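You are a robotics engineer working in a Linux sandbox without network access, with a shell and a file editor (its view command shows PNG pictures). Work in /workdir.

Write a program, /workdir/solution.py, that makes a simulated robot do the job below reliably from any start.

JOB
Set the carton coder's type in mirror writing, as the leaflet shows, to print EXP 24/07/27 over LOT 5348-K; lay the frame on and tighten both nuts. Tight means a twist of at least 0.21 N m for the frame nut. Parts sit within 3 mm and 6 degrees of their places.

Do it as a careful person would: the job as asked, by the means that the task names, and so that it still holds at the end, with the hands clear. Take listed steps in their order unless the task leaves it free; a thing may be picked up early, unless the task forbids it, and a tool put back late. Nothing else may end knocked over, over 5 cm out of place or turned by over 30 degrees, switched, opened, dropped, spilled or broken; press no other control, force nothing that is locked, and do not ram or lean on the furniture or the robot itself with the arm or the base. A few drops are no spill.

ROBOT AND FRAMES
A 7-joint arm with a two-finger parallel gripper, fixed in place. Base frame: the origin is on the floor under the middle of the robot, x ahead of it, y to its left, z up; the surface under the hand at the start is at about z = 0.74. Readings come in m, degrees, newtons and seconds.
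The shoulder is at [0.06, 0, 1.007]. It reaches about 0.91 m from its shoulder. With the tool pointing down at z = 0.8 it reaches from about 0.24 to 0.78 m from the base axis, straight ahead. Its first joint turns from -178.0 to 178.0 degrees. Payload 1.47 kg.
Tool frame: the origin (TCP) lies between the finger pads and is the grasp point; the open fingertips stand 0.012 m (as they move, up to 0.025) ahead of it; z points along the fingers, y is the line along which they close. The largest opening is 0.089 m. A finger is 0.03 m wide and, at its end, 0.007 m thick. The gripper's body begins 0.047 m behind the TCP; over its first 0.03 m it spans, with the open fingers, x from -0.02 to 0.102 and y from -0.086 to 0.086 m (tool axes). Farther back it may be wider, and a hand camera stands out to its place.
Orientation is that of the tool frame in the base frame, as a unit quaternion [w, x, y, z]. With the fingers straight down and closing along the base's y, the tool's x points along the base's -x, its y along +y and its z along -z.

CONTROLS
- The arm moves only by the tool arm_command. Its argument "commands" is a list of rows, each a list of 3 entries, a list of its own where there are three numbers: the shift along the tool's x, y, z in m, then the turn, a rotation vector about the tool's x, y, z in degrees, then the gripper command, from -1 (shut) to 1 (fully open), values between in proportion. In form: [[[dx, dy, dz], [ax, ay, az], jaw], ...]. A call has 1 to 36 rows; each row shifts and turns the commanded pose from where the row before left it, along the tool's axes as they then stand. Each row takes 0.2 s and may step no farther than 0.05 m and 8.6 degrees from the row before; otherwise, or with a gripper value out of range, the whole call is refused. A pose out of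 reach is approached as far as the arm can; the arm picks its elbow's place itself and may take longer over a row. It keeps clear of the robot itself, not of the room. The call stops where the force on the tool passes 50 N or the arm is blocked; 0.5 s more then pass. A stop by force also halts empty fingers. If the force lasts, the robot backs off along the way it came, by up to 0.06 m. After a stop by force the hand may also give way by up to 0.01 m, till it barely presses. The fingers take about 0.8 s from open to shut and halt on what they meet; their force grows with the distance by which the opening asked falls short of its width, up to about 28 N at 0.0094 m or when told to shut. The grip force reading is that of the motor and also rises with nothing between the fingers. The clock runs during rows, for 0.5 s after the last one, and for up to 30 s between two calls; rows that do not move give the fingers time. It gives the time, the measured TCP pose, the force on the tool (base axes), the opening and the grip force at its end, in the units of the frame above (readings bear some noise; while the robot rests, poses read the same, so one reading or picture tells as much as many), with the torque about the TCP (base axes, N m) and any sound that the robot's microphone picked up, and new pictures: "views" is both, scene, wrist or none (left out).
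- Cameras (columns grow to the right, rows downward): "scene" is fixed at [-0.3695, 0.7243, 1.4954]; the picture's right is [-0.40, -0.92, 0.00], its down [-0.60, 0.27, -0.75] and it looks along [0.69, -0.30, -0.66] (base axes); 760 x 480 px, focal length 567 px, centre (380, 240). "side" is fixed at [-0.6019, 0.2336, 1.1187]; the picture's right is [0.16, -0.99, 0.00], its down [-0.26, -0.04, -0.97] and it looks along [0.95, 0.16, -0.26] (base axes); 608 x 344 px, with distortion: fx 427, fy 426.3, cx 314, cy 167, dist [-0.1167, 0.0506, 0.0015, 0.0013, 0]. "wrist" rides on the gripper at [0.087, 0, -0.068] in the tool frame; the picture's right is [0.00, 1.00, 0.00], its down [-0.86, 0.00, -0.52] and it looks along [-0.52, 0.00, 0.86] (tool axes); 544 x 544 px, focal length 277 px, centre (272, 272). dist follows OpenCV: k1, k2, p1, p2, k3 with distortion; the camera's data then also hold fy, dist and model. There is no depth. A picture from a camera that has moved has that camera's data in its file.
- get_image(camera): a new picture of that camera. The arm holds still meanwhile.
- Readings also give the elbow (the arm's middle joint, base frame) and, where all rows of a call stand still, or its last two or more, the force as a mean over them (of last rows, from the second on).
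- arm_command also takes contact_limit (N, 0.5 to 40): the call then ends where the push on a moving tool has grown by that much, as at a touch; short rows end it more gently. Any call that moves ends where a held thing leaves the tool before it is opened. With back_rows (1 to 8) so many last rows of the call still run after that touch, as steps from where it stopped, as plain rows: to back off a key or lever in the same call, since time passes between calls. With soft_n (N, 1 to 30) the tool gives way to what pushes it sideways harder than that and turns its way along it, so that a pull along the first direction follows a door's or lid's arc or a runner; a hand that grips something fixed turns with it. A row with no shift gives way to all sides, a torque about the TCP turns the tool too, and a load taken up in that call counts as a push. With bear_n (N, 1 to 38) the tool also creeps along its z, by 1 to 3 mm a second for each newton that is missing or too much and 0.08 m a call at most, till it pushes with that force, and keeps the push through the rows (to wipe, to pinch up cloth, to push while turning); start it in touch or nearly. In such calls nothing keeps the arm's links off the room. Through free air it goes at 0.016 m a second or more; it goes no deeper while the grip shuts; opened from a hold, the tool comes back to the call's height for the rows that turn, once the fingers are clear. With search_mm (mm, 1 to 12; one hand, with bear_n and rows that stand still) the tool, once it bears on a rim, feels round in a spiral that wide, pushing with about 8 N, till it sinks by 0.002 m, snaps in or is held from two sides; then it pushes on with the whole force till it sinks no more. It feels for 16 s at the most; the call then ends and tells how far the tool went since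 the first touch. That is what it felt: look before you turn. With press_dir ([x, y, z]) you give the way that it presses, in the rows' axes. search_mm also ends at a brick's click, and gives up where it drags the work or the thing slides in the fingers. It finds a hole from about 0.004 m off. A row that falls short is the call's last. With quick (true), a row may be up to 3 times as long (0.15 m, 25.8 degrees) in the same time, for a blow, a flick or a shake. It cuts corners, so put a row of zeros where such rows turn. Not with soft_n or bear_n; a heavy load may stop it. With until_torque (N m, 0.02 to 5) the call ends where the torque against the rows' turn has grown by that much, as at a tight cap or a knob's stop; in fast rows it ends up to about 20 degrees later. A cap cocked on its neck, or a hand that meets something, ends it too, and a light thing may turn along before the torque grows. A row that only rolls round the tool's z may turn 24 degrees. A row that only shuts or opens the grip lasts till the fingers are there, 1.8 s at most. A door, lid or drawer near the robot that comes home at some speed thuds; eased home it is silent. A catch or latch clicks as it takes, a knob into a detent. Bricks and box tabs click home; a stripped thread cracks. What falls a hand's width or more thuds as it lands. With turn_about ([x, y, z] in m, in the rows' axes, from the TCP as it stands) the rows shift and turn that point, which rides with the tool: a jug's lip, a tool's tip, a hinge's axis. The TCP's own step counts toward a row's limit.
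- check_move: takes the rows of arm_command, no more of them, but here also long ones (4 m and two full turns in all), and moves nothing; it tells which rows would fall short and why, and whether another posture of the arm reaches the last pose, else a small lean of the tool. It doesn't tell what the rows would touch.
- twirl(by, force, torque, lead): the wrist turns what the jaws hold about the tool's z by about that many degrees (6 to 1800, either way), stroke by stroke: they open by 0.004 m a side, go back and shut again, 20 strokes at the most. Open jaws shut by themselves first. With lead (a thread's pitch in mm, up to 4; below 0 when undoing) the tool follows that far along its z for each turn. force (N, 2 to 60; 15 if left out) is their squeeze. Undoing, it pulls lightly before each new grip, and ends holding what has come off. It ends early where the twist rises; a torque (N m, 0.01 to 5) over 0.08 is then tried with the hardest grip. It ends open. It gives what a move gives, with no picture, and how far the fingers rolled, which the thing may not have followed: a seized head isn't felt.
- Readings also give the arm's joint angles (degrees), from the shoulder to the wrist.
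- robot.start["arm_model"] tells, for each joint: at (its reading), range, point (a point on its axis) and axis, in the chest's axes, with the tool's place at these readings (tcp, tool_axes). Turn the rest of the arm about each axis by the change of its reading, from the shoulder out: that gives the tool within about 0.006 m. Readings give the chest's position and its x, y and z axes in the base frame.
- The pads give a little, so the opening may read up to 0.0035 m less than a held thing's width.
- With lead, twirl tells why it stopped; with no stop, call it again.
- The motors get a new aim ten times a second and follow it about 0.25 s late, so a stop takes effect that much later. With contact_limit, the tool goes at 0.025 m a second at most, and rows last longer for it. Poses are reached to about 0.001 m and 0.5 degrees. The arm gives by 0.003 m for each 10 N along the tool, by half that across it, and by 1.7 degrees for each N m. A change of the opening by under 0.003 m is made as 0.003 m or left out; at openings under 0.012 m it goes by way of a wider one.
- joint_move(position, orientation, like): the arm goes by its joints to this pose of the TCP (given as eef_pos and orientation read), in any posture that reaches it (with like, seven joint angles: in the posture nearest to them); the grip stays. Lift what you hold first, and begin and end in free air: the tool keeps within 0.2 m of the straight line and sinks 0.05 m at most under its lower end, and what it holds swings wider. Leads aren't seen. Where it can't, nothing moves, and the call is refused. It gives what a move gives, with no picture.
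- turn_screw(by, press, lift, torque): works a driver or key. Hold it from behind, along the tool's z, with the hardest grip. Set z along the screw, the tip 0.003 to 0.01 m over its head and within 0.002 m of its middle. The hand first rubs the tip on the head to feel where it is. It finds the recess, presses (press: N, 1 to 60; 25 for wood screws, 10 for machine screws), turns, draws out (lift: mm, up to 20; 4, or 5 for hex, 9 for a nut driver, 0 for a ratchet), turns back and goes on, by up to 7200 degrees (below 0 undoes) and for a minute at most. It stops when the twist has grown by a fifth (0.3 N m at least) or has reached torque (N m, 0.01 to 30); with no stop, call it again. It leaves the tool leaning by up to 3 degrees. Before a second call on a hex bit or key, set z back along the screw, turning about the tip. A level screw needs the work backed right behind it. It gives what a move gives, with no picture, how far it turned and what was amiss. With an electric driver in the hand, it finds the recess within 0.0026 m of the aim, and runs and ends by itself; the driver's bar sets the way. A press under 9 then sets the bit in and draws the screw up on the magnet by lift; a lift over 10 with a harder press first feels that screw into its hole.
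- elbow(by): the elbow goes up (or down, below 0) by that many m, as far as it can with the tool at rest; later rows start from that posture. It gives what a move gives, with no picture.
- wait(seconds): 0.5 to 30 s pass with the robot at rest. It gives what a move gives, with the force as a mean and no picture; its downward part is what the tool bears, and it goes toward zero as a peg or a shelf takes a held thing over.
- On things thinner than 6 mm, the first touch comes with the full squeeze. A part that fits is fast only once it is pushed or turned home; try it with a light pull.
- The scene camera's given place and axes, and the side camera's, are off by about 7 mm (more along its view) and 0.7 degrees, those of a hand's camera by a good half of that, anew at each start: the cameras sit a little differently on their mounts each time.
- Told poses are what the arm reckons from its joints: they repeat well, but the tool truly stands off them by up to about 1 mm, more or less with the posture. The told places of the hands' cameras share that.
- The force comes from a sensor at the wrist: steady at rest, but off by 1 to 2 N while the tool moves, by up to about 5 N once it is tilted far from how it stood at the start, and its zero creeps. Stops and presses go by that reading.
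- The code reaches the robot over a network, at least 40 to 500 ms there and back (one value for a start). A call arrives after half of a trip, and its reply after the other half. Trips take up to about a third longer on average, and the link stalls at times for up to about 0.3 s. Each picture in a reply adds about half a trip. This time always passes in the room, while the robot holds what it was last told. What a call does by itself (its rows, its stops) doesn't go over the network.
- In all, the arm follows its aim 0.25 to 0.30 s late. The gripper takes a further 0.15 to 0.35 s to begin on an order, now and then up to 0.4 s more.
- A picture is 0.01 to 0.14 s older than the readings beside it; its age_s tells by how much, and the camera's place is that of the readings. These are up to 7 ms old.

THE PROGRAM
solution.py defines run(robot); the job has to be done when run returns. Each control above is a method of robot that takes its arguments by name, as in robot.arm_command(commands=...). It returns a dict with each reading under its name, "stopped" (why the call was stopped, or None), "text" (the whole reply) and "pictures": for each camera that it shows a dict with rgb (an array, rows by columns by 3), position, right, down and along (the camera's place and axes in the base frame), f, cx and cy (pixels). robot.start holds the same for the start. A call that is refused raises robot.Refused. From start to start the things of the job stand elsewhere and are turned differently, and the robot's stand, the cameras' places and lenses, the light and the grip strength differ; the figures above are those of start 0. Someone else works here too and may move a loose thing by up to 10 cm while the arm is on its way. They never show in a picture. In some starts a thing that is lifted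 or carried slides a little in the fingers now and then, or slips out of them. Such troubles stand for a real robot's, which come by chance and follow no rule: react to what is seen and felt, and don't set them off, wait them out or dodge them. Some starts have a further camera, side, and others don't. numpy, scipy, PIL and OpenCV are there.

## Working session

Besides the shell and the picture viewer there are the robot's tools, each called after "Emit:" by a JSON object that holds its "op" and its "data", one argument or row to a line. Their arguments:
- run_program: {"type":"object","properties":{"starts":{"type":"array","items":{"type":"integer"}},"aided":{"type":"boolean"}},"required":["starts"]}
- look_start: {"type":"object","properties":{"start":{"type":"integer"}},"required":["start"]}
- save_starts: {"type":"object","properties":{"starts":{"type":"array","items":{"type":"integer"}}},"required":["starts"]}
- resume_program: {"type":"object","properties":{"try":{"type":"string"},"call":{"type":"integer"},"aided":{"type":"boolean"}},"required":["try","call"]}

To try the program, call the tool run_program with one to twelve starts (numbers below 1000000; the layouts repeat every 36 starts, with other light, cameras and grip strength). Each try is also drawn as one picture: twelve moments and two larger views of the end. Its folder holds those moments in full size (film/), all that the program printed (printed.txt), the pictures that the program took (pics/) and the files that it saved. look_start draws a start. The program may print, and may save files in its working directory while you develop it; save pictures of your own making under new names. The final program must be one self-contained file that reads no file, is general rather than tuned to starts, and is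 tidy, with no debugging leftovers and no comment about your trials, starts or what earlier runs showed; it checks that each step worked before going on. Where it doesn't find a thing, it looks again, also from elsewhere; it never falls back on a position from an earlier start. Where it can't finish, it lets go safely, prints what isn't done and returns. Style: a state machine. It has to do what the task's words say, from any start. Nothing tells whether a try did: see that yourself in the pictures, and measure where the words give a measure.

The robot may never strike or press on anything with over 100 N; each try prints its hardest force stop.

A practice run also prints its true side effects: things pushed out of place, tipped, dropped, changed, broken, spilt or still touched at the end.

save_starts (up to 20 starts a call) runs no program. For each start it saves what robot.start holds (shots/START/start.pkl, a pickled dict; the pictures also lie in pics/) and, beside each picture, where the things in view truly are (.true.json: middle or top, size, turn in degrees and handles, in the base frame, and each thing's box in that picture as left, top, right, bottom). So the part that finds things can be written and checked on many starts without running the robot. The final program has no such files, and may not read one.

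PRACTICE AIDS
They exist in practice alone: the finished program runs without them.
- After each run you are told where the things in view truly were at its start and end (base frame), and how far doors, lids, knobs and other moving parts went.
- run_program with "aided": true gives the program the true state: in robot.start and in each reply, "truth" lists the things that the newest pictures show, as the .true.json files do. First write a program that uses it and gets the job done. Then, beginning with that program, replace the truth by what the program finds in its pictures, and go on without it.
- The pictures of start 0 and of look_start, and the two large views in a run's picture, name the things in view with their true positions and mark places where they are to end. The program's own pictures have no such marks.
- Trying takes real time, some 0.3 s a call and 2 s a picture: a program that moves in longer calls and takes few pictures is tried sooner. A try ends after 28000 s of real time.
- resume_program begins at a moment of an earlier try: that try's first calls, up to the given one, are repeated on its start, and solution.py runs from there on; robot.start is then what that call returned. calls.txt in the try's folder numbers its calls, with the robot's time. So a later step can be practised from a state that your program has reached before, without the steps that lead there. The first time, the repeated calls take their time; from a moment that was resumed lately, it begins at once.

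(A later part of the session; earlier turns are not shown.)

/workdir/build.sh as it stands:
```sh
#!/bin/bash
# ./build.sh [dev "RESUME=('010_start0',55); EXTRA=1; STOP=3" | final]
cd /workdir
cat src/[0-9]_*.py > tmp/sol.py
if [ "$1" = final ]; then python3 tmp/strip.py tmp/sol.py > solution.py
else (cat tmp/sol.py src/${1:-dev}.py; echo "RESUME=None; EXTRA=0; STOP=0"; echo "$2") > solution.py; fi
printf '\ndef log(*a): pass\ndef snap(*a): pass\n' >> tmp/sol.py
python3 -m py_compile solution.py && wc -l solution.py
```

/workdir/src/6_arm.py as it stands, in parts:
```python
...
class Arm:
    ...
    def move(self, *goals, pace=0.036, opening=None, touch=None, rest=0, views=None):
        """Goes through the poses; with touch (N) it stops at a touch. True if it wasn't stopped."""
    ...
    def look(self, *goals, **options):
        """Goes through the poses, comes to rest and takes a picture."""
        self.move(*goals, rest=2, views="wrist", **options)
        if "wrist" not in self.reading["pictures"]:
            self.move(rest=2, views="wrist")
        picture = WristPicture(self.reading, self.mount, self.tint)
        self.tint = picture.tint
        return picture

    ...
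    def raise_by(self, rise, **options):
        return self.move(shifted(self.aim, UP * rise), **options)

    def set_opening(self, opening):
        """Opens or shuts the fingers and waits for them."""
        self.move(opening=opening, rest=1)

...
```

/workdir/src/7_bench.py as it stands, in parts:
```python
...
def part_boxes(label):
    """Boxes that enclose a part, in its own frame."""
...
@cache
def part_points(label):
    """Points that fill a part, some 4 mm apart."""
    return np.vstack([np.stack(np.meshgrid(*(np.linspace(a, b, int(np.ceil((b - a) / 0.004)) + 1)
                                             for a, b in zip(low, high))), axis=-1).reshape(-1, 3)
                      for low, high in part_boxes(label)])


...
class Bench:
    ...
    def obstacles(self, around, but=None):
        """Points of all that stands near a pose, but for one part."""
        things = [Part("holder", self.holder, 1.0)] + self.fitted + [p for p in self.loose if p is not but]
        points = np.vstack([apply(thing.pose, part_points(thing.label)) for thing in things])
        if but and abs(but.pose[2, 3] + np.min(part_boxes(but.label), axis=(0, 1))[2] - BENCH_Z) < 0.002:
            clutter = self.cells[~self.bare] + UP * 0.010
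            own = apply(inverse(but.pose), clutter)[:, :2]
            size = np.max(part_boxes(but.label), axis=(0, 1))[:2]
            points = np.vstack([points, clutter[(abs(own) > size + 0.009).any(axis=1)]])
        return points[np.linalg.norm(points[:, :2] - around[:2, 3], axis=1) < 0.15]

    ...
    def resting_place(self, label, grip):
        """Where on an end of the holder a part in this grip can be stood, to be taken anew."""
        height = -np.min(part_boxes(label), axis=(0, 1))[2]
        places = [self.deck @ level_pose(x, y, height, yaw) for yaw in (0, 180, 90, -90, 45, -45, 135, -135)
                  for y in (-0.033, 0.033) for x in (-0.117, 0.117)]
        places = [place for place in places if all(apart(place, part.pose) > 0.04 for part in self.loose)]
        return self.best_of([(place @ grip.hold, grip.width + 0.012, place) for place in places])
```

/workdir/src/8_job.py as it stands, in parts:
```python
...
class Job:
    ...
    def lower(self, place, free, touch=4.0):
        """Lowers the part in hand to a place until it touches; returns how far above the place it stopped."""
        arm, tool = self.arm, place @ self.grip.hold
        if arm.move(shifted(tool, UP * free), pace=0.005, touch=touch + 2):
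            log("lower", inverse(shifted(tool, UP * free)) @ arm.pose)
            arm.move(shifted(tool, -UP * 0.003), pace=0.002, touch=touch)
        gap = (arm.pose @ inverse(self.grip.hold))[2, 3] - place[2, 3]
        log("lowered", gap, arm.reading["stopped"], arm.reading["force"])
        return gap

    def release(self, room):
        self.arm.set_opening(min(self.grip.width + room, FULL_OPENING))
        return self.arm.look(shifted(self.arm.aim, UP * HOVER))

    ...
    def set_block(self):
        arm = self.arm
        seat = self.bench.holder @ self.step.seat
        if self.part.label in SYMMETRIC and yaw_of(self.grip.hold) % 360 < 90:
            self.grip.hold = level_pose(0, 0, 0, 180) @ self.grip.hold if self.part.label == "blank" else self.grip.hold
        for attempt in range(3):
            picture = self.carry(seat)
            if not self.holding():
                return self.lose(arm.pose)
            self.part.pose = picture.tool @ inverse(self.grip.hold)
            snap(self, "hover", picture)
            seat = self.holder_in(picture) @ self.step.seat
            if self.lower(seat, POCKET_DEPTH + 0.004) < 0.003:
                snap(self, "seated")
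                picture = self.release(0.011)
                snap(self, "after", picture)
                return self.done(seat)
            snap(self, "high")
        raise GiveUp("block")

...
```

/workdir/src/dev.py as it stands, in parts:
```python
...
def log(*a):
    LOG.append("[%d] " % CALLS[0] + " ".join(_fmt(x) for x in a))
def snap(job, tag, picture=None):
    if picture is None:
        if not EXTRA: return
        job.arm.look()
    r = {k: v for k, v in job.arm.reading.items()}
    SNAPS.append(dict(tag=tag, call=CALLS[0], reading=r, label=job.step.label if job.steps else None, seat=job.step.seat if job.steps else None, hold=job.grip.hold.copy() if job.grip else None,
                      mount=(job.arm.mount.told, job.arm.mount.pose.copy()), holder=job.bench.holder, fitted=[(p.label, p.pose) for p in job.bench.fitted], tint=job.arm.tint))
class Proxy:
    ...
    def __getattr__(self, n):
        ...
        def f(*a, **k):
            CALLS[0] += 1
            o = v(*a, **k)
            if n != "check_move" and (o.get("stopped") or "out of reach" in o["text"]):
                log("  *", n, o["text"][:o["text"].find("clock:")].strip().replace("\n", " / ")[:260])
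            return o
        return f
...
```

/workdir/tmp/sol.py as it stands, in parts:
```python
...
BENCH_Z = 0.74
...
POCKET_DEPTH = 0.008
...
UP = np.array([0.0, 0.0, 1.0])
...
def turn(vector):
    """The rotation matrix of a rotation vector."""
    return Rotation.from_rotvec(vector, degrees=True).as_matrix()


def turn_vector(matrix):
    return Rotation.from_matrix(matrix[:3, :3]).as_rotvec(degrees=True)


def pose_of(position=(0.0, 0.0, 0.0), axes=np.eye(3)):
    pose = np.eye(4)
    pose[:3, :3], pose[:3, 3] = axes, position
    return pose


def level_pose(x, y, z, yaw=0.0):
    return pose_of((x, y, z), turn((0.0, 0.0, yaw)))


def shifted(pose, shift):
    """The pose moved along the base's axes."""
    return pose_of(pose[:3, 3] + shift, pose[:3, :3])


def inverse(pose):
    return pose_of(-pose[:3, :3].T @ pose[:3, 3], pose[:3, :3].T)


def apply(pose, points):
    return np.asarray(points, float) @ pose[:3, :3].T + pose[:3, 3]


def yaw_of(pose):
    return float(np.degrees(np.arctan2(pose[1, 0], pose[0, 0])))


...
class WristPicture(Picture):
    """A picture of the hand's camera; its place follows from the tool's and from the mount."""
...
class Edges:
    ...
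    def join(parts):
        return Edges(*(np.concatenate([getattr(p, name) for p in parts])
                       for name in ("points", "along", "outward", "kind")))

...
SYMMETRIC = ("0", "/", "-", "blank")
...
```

View /workdir/tmp/m1.png

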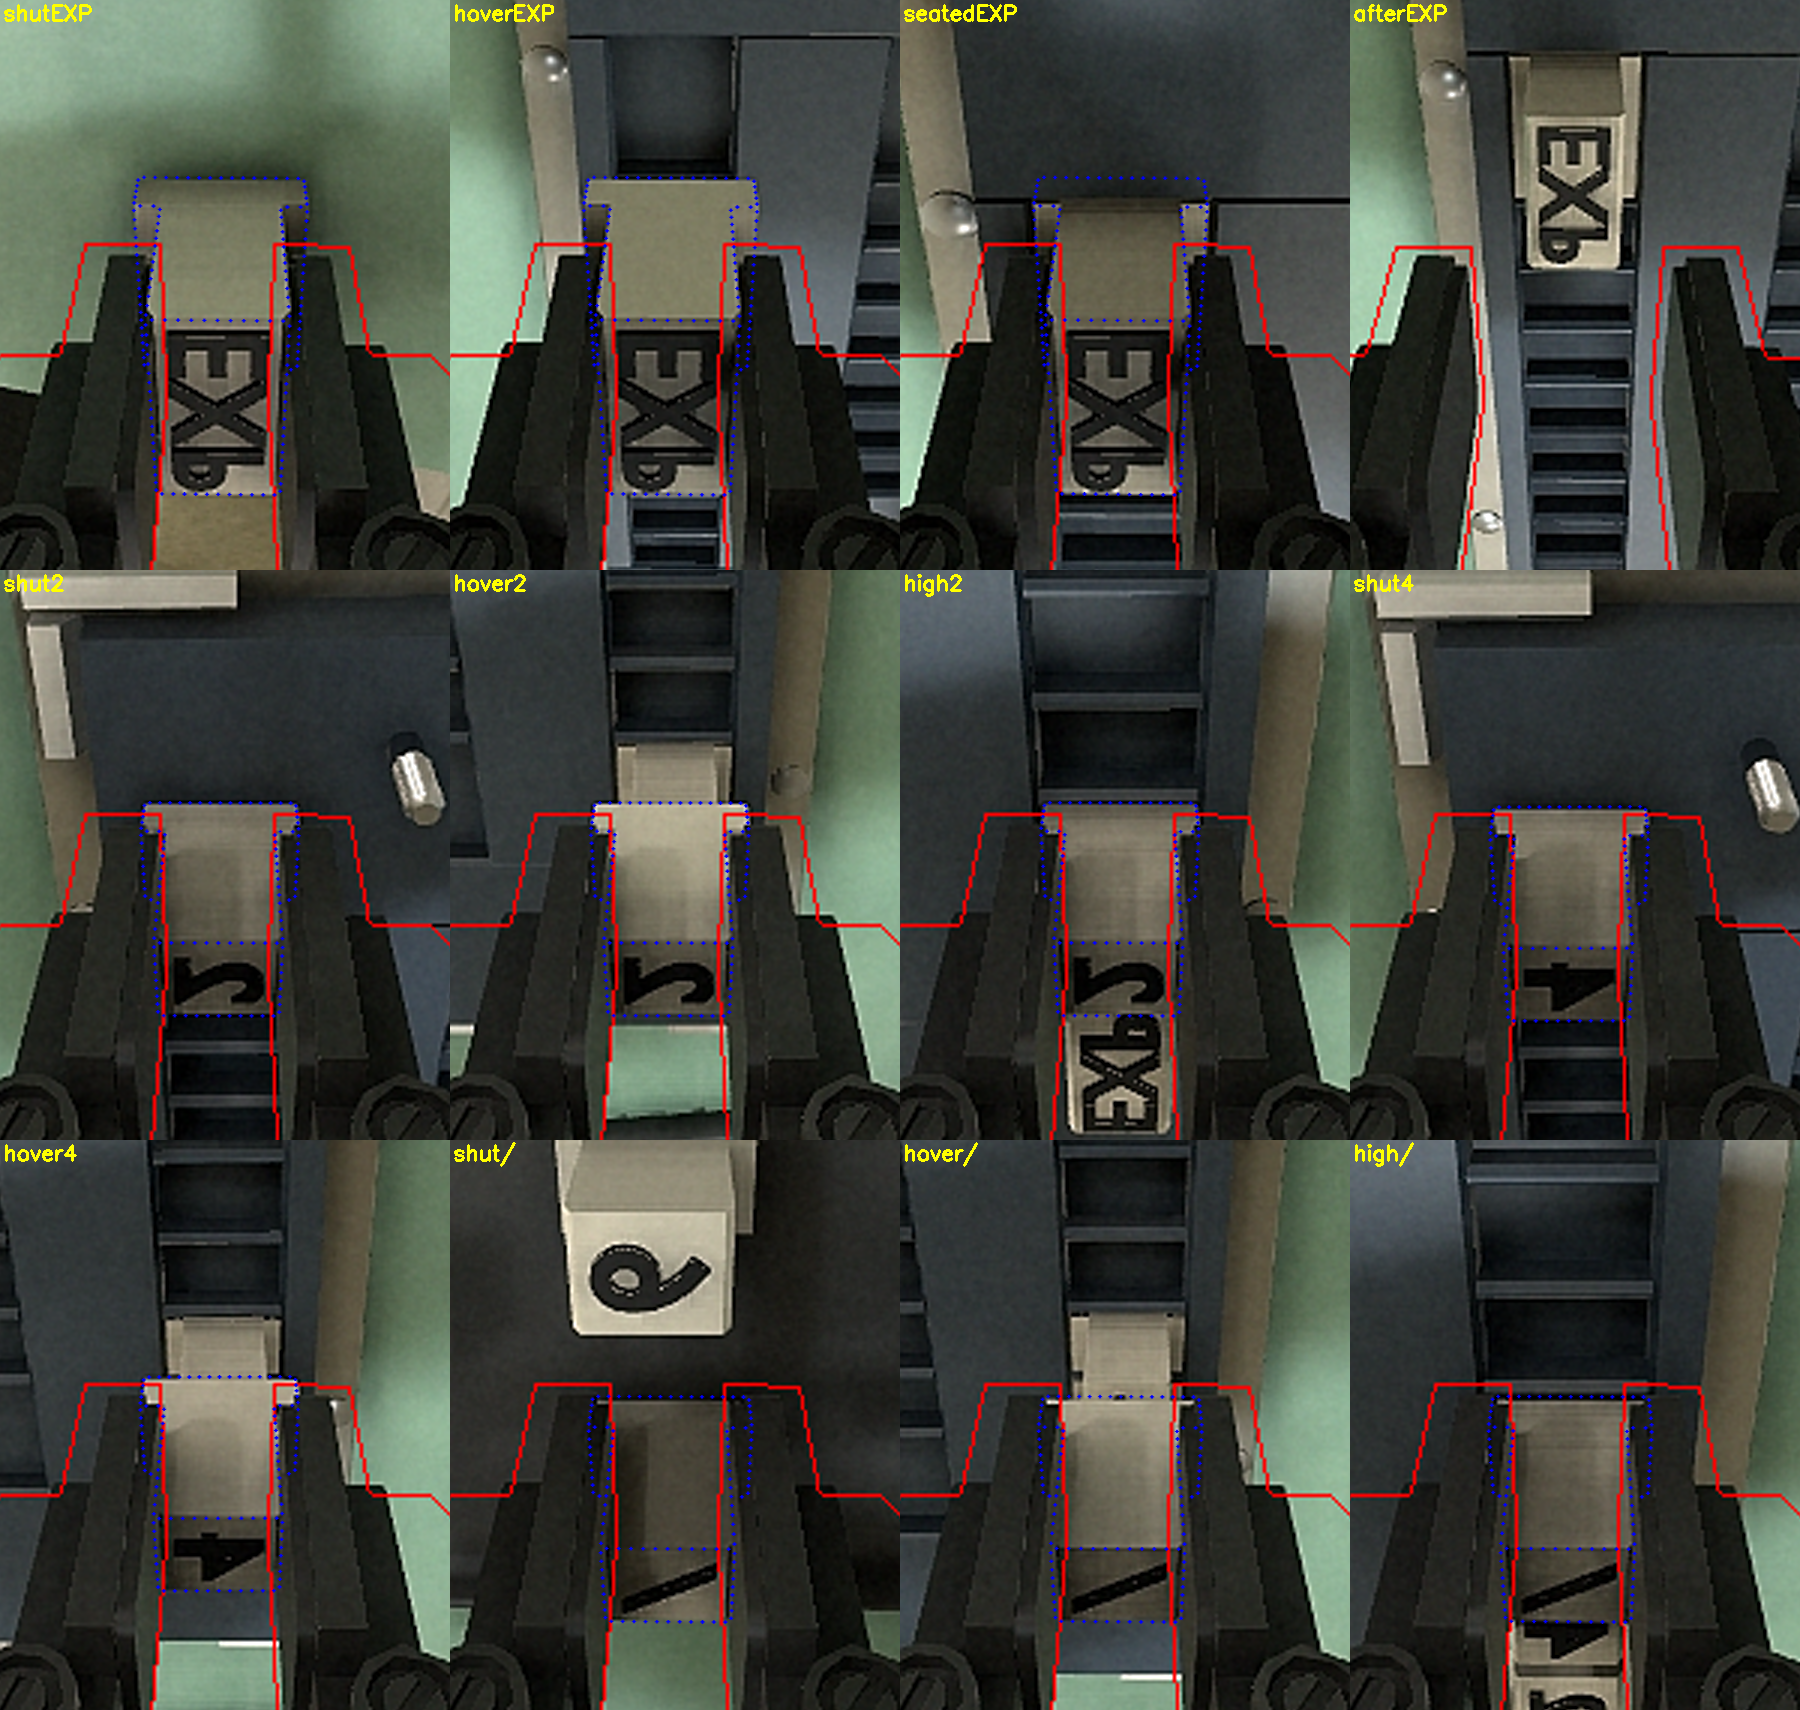

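```bash
cd /workdir && python3 - <<'E'
p='src/6_arm.py'; s=open(p).read()
s=s.replace('''        picture = WristPicture(self.reading, self.mount, self.tint)
''','''        miss = inverse(self.aim) @ self.pose
        if abs(miss[:3, 3]).max() > 0.0009 or abs(turn_vector(miss)).max() > 0.45:
            self.aim = self.aim @ pose_of(0.7 * miss[:3, 3], turn(0.7 * turn_vector(miss)))
        picture = WristPicture(self.reading, self.mount, self.tint)
''')
s=s.replace('''    def set_opening(''','''    def settle(self, goal, point=(0.0, 0.0, 0.0)):
        """Corrects by the readings where a point of the tool is; the arm follows its aim only to a millimetre."""
        for tolerance in (0.0004, 0.0005, 0.0006, 0.0007):
            miss = apply(goal, point) - apply(self.pose, point)
            if np.linalg.norm(miss[:2]) < tolerance:
                break
            self.move(shifted(self.aim, 0.8 * miss * (1.0, 1.0, 0.0)), rest=1)

    def set_opening(''')
open(p,'w').write(s)
p='src/8_job.py'; s=open(p).read()
s=s.replace('''        if arm.move(shifted(tool, UP * free), pace=0.005, touch=touch + 2):
            log("lower", inverse(shifted(tool, UP * free)) @ arm.pose)
            arm.move(shifted(tool, -UP * 0.003), pace=0.002, touch=touch)
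        gap = (arm.pose @ inverse(self.grip.hold))[2, 3] - place[2, 3]
        log("lowered", gap, arm.reading["stopped"], arm.reading["force"])
''','''        foot = apply(inverse(self.grip.hold), -UP * part_height(self.part.label))
        if arm.move(shifted(tool, UP * free), pace=0.005, touch=6.0, rest=1):
            arm.settle(shifted(tool, UP * free), foot)
            log("lower", inverse(shifted(tool, UP * free)) @ arm.pose, (apply(inverse(place) @ arm.pose, foot) * 1e3).round(1))
            arm.raise_by(tool[2, 3] - arm.pose[2, 3] - touch * 0.0003 - 0.002, pace=0.002, touch=touch)
        gap = (arm.pose @ inverse(self.grip.hold))[2, 3] - place[2, 3]
        log("lowered", gap, bool(arm.reading["stopped"]), arm.reading["force"], (apply(inverse(place) @ arm.pose, foot) * 1e3).round(1))
''')
s=s.replace("self.lower(seat, POCKET_DEPTH + 0.004) < 0.003","self.lower(seat, POCKET_DEPTH + 0.003, 10.0) < 0.002")
s=s.replace('''        if self.part.label in SYMMETRIC and yaw_of(self.grip.hold) % 360 < 90:
            self.grip.hold = level_pose(0, 0, 0, 180) @ self.grip.hold if self.part.label == "blank" else self.grip.hold
''','''        if self.part.label == "blank" and self.grip.hold[0, 0] > 0:
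            self.grip.hold = level_pose(0, 0, 0, 180) @ self.grip.hold
''')
s=s.replace('''                snap(self, "seated")
                picture = self.release(0.011)''','''                picture = self.release(0.011)''')
open(p,'w').write(s)
p='src/7_bench.py'; s=open(p).read()
s=s.replace('''@cache
def part_points''','''def part_height(label):
    return -np.min(part_boxes(label), axis=(0, 1))[2]


@cache
def part_points''')
s=s.replace("but.pose[2, 3] + np.min(part_boxes(but.label), axis=(0, 1))[2] - BENCH_Z","but.pose[2, 3] - part_height(but.label) - BENCH_Z")
s=s.replace('''        height = -np.min(part_boxes(label), axis=(0, 1))[2]
        places = [self.deck @ level_pose(x, y, height, yaw)''','''        places = [self.deck @ level_pose(x, y, part_height(label), yaw)''')
open(p,'w').write(s)
p='src/dev.py'; s=open(p).read()
s=s.replace('''o["text"][:o["text"].find("clock:")].strip().replace("\\n", " / ")[:260])''','''str(o.get("stopped"))[:70] if o.get("stopped") else o["text"][-400:].replace("\\n", " / "))''')
s=s.replace('''if n != "check_move" and (o.get("stopped") or "out of reach" in o["text"]):''','''if n != "check_move":
                extra = [l for l in o["text"].split("\\n") if l.split(":")[0] not in ("clock", "eef_pos", "orientation", "force", "mean force", "wrist_torque", "width", "grip_force", "joint angles", "elbow", "joints allow a turn about the tool's z of", "chest position", "chest axes") and "changed by as much as was asked" not in l and l.strip()]
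                if extra: log("  +", n, " / ".join(extra)[:400])
            if 0:''')
open(p,'w').write(s)
E
./build.sh dev "EXTRA=1"
```

```text
1559 solution.py
```

Emit:
{"op": "run_program", "data": {
  "starts": [0,3,14,28]
}}

```text
start 0: the program ran to its end; ended at 227 s after 114 calls; force stops 0; side effects: dc type is still touched; picture: runs/012_start0/film.png
truly, at the start (base frame, m): expiry word type block middle [0.356, 0.256, 0.757], turned 60.0 degrees; figure two type block middle [0.626, 0.277, 0.761], turned -38.0 degrees; figure four type block middle [0.626, 0.36, 0.761], turned -38.0 degrees; slash type block middle [0.168, 0.649, 0.761], turned -59.0 degrees; figure nought type block middle [0.545, 0.172, 0.761], turned -38.0 degrees; figure seven type block middle [0.254, 0.76, 0.761], turned -59.0 degrees; slash type block middle [0.112, 0.614, 0.761], turned -59.0 degrees; figure two type block middle [0.224, 0.683, 0.761], turned -59.0 degrees; figure seven type block middle [0.666, 0.329, 0.761], turned -38.0 degrees; lot word type block middle [0.318, 0.381, 0.757], turned 167.0 degrees; figure five type block middle [0.505, 0.203, 0.761], turned -38.0 degrees; figure three type block middle [0.546, 0.255, 0.761], turned -38.0 degrees; figure four type block middle [0.281, 0.718, 0.761], turned -59.0 degrees; figure eight type block middle [0.198, 0.726, 0.761], turned -59.0 degrees; dash type block middle [0.085, 0.657, 0.761], turned -59.0 degrees; letter k type block middle [0.586, 0.307, 0.761], turned -38.0 degrees
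truly, at the end (base frame, m): expiry word type block middle [0.45, 0.435, 0.769], turned -45.0 degrees; figure two type block middle [0.626, 0.277, 0.761], turned -38.0 degrees; figure four type block middle [0.626, 0.36, 0.761], turned -38.0 degrees; slash type block middle [0.404, 0.482, 0.769], turned -45.0 degrees; figure nought type block middle [0.545, 0.172, 0.761], turned -38.0 degrees; figure seven type block middle [0.254, 0.76, 0.761], turned -59.0 degrees; slash type block middle [0.112, 0.614, 0.761], turned -59.0 degrees; figure two type block middle [0.431, 0.455, 0.769], turned -45.0 degrees; figure seven type block middle [0.666, 0.329, 0.761], turned -38.0 degrees; lot word type block middle [0.318, 0.381, 0.757], turned 167.0 degrees; figure five type block middle [0.505, 0.203, 0.761], turned -38.0 degrees; figure three type block middle [0.546, 0.255, 0.761], turned -38.0 degrees; figure four type block middle [0.417, 0.468, 0.769], turned -45.0 degrees; figure eight type block middle [0.198, 0.726, 0.761], turned -59.0 degrees; dash type block middle [0.085, 0.657, 0.761], turned -59.0 degrees; letter k type block middle [0.586, 0.307, 0.761], turned -38.0 degrees
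Not finished: block
left 17 real 218

start 3: the program ran to its end; ended at 751 s after 292 calls; force stops 0; side effects: dc nut is still touched; picture: runs/012_start3/film.png
truly, at the start (base frame, m): expiry word type block middle [0.323, -0.064, 0.757], turned 120.0 degrees; figure two type block middle [0.215, -0.422, 0.761], turned -138.0 degrees; figure four type block middle [0.296, -0.437, 0.761], turned -138.0 degrees; slash type block middle [0.592, -0.003, 0.761], turned -139.0 degrees; figure nought type block middle [0.127, -0.324, 0.761], turned -138.0 degrees; figure seven type block middle [0.716, -0.071, 0.761], turned -139.0 degrees; slash type block middle [0.549, 0.047, 0.761], turned -139.0 degrees; figure two type block middle [0.635, -0.053, 0.761], turned -139.0 degrees; figure seven type block middle [0.259, -0.471, 0.761], turned -138.0 degrees; lot word type block middle [0.413, 0.003, 0.757], turned 121.0 degrees; figure five type block middle [0.164, -0.29, 0.761], turned -138.0 degrees; figure three type block middle [0.208, -0.339, 0.761], turned -138.0 degrees; figure four type block middle [0.678, -0.103, 0.761], turned -139.0 degrees; figure eight type block middle [0.673, -0.02, 0.761], turned -139.0 degrees; dash type block middle [0.587, 0.08, 0.761], turned -139.0 degrees; letter k type block middle [0.252, -0.388, 0.761], turned -138.0 degrees
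truly, at the end (base frame, m): expiry word type block middle [0.399, -0.274, 0.769], turned -135.0 degrees; figure two type block middle [0.501, -0.173, 0.769], turned -135.0 degrees; figure four type block middle [0.404, -0.184, 0.769], turned -136.0 degrees; slash type block middle [0.447, -0.227, 0.769], turned -135.0 degrees; figure nought type block middle [0.46, -0.213, 0.769], turned -135.0 degrees; figure seven type block middle [0.474, -0.2, 0.769], turned -135.0 degrees; slash type block middle [0.487, -0.186, 0.769], turned -135.0 degrees; figure two type block middle [0.42, -0.253, 0.769], turned -135.0 degrees; figure seven type block middle [0.514, -0.159, 0.769], turned -135.0 degrees; lot word type block middle [0.357, -0.231, 0.769], turned -135.0 degrees; figure five type block middle [0.377, -0.211, 0.769], turned -135.0 degrees; figure three type block middle [0.391, -0.197, 0.769], turned -135.0 degrees; figure four type block middle [0.433, -0.24, 0.769], turned -135.0 degrees; figure eight type block middle [0.418, -0.17, 0.769], turned -135.0 degrees; dash type block middle [0.431, -0.157, 0.769], turned -135.0 degrees; letter k type block middle [0.445, -0.144, 0.769], turned -135.0 degrees
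Not finished: nut
left 1 real 805

start 14: the program ran to its end; ended at 157 s after 62 calls; force stops 0; side effects: dc type is still touched; picture: runs/012_start14/film.png
truly, at the start (base frame, m): expiry word type block middle [0.308, 0.228, 0.757], turned -165.0 degrees; figure two type block middle [0.54, -0.162, 0.761], turned -97.0 degrees; figure four type block middle [0.611, -0.12, 0.761], turned -97.0 degrees; slash type block middle [0.418, 0.395, 0.761], turned -90.0 degrees; figure nought type block middle [0.409, -0.147, 0.761], turned -97.0 degrees; figure seven type block middle [0.55, 0.445, 0.761], turned -90.0 degrees; slash type block middle [0.352, 0.395, 0.761], turned -90.0 degrees; figure two type block middle [0.484, 0.395, 0.761], turned -90.0 degrees; figure seven type block middle [0.606, -0.17, 0.761], turned -97.0 degrees; lot word type block middle [0.483, 0.532, 0.757], turned 177.0 degrees; figure five type block middle [0.415, -0.097, 0.761], turned -97.0 degrees; figure three type block middle [0.48, -0.105, 0.761], turned -97.0 degrees; figure four type block middle [0.55, 0.395, 0.761], turned -90.0 degrees; figure eight type block middle [0.484, 0.445, 0.761], turned -90.0 degrees; dash type block middle [0.352, 0.445, 0.761], turned -90.0 degrees; letter k type block middle [0.546, -0.112, 0.761], turned -97.0 degrees
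truly, at the end (base frame, m): expiry word type block middle [0.476, 0.089, 0.769], turned -90.0 degrees; figure two type block middle [0.54, -0.162, 0.761], turned -97.0 degrees; figure four type block middle [0.611, -0.12, 0.761], turned -97.0 degrees; slash type block middle [0.418, 0.395, 0.761], turned -90.0 degrees; figure nought type block middle [0.409, -0.147, 0.761], turned -97.0 degrees; figure seven type block middle [0.55, 0.445, 0.761], turned -90.0 degrees; slash type block middle [0.352, 0.395, 0.761], turned -90.0 degrees; figure two type block middle [0.476, 0.118, 0.769], turned -90.0 degrees; figure seven type block middle [0.606, -0.17, 0.761], turned -97.0 degrees; lot word type block middle [0.483, 0.532, 0.757], turned 177.0 degrees; figure five type block middle [0.415, -0.097, 0.761], turned -97.0 degrees; figure three type block middle [0.48, -0.105, 0.761], turned -97.0 degrees; figure four type block middle [0.477, 0.137, 0.774], turned -90.0 degrees; figure eight type block middle [0.484, 0.445, 0.761], turned -90.0 degrees; dash type block middle [0.352, 0.445, 0.761], turned -90.0 degrees; letter k type block middle [0.546, -0.112, 0.761], turned -97.0 degrees
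Not finished: block
left 18 real 146

start 28: the program ran to its end; ended at 357 s after 163 calls; force stops 0; side effects: dc type is still touched; picture: runs/012_start28/film.png
truly, at the start (base frame, m): expiry word type block middle [0.268, -0.063, 0.757], turned 27.0 degrees; figure two type block middle [0.515, -0.244, 0.761], turned -92.0 degrees; figure four type block middle [0.582, -0.197, 0.761], turned -92.0 degrees; slash type block middle [0.458, 0.311, 0.761], turned -80.0 degrees; figure nought type block middle [0.383, -0.24, 0.761], turned -92.0 degrees; figure seven type block middle [0.579, 0.383, 0.761], turned -80.0 degrees; slash type block middle [0.393, 0.299, 0.761], turned -80.0 degrees; figure two type block middle [0.523, 0.322, 0.761], turned -80.0 degrees; figure seven type block middle [0.581, -0.247, 0.761], turned -92.0 degrees; lot word type block middle [0.288, 0.316, 0.757], turned 152.0 degrees; figure five type block middle [0.385, -0.19, 0.761], turned -92.0 degrees; figure three type block middle [0.451, -0.192, 0.761], turned -92.0 degrees; figure four type block middle [0.588, 0.334, 0.761], turned -80.0 degrees; figure eight type block middle [0.514, 0.372, 0.761], turned -80.0 degrees; dash type block middle [0.384, 0.348, 0.761], turned -80.0 degrees; letter k type block middle [0.516, -0.194, 0.761], turned -92.0 degrees
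truly, at the end (base frame, m): expiry word type block middle [0.476, -0.01, 0.769], turned -90.0 degrees; figure two type block middle [0.476, 0.132, 0.769], turned -90.0 degrees; figure four type block middle [0.476, 0.037, 0.769], turned -90.0 degrees; slash type block middle [0.476, 0.112, 0.769], turned -89.0 degrees; figure nought type block middle [0.476, 0.075, 0.769], turned -90.0 degrees; figure seven type block middle [0.476, 0.151, 0.769], turned -90.0 degrees; slash type block middle [0.476, 0.056, 0.769], turned -90.0 degrees; figure two type block middle [0.476, 0.018, 0.769], turned -90.0 degrees; figure seven type block middle [0.476, 0.093, 0.769], turned -90.0 degrees; lot word type block middle [0.288, 0.316, 0.757], turned 152.0 degrees; figure five type block middle [0.385, -0.19, 0.761], turned -92.0 degrees; figure three type block middle [0.451, -0.192, 0.761], turned -92.0 degrees; figure four type block middle [0.588, 0.334, 0.761], turned -80.0 degrees; figure eight type block middle [0.514, 0.372, 0.761], turned -80.0 degrees; dash type block middle [0.384, 0.348, 0.761], turned -80.0 degrees; letter k type block middle [0.516, -0.194, 0.761], turned -92.0 degrees
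Not finished: block
left 12 real 322
```

```bash
cd /workdir && ls src tmp runs | head -120 && wc -l src/*
```

```text
runs:
003_start6
004_start0
005_start0
006_start0
007_start0
008_start0
009_start0
009_start14
009_start18
009_start28
009_start3
009_start32
009_start35
009_start7
010_start0
011_start0
012_start0
012_start14
012_start28
012_start3

src:
1_base.py
2_picture.py
3_holder.py
4_blocks.py
5_parts.py
6_arm.py
7_bench.py
8_job.py
collect.py
dev.py
exp1.py

tmp:
ba.py
bp.py
cal.py
dev.py
dims.py
glyphs.py
glyphs.txt
grid.py
lib0.py
m1.png
m2.png
mkglyph.py
mont.py
o1.txt
o2.txt
ortho.py
patches.pkl
rect.py
sol.py
strip.py
t1.py
t2.py
t3.py
x0.npy
  177 src/1_base.py
  314 src/2_picture.py
   74 src/3_holder.py
  197 src/4_blocks.py
   95 src/5_parts.py
  128 src/6_arm.py
  170 src/7_bench.py
  323 src/8_job.py
   36 src/collect.py
   79 src/dev.py
   20 src/exp1.py
 1613 total
```

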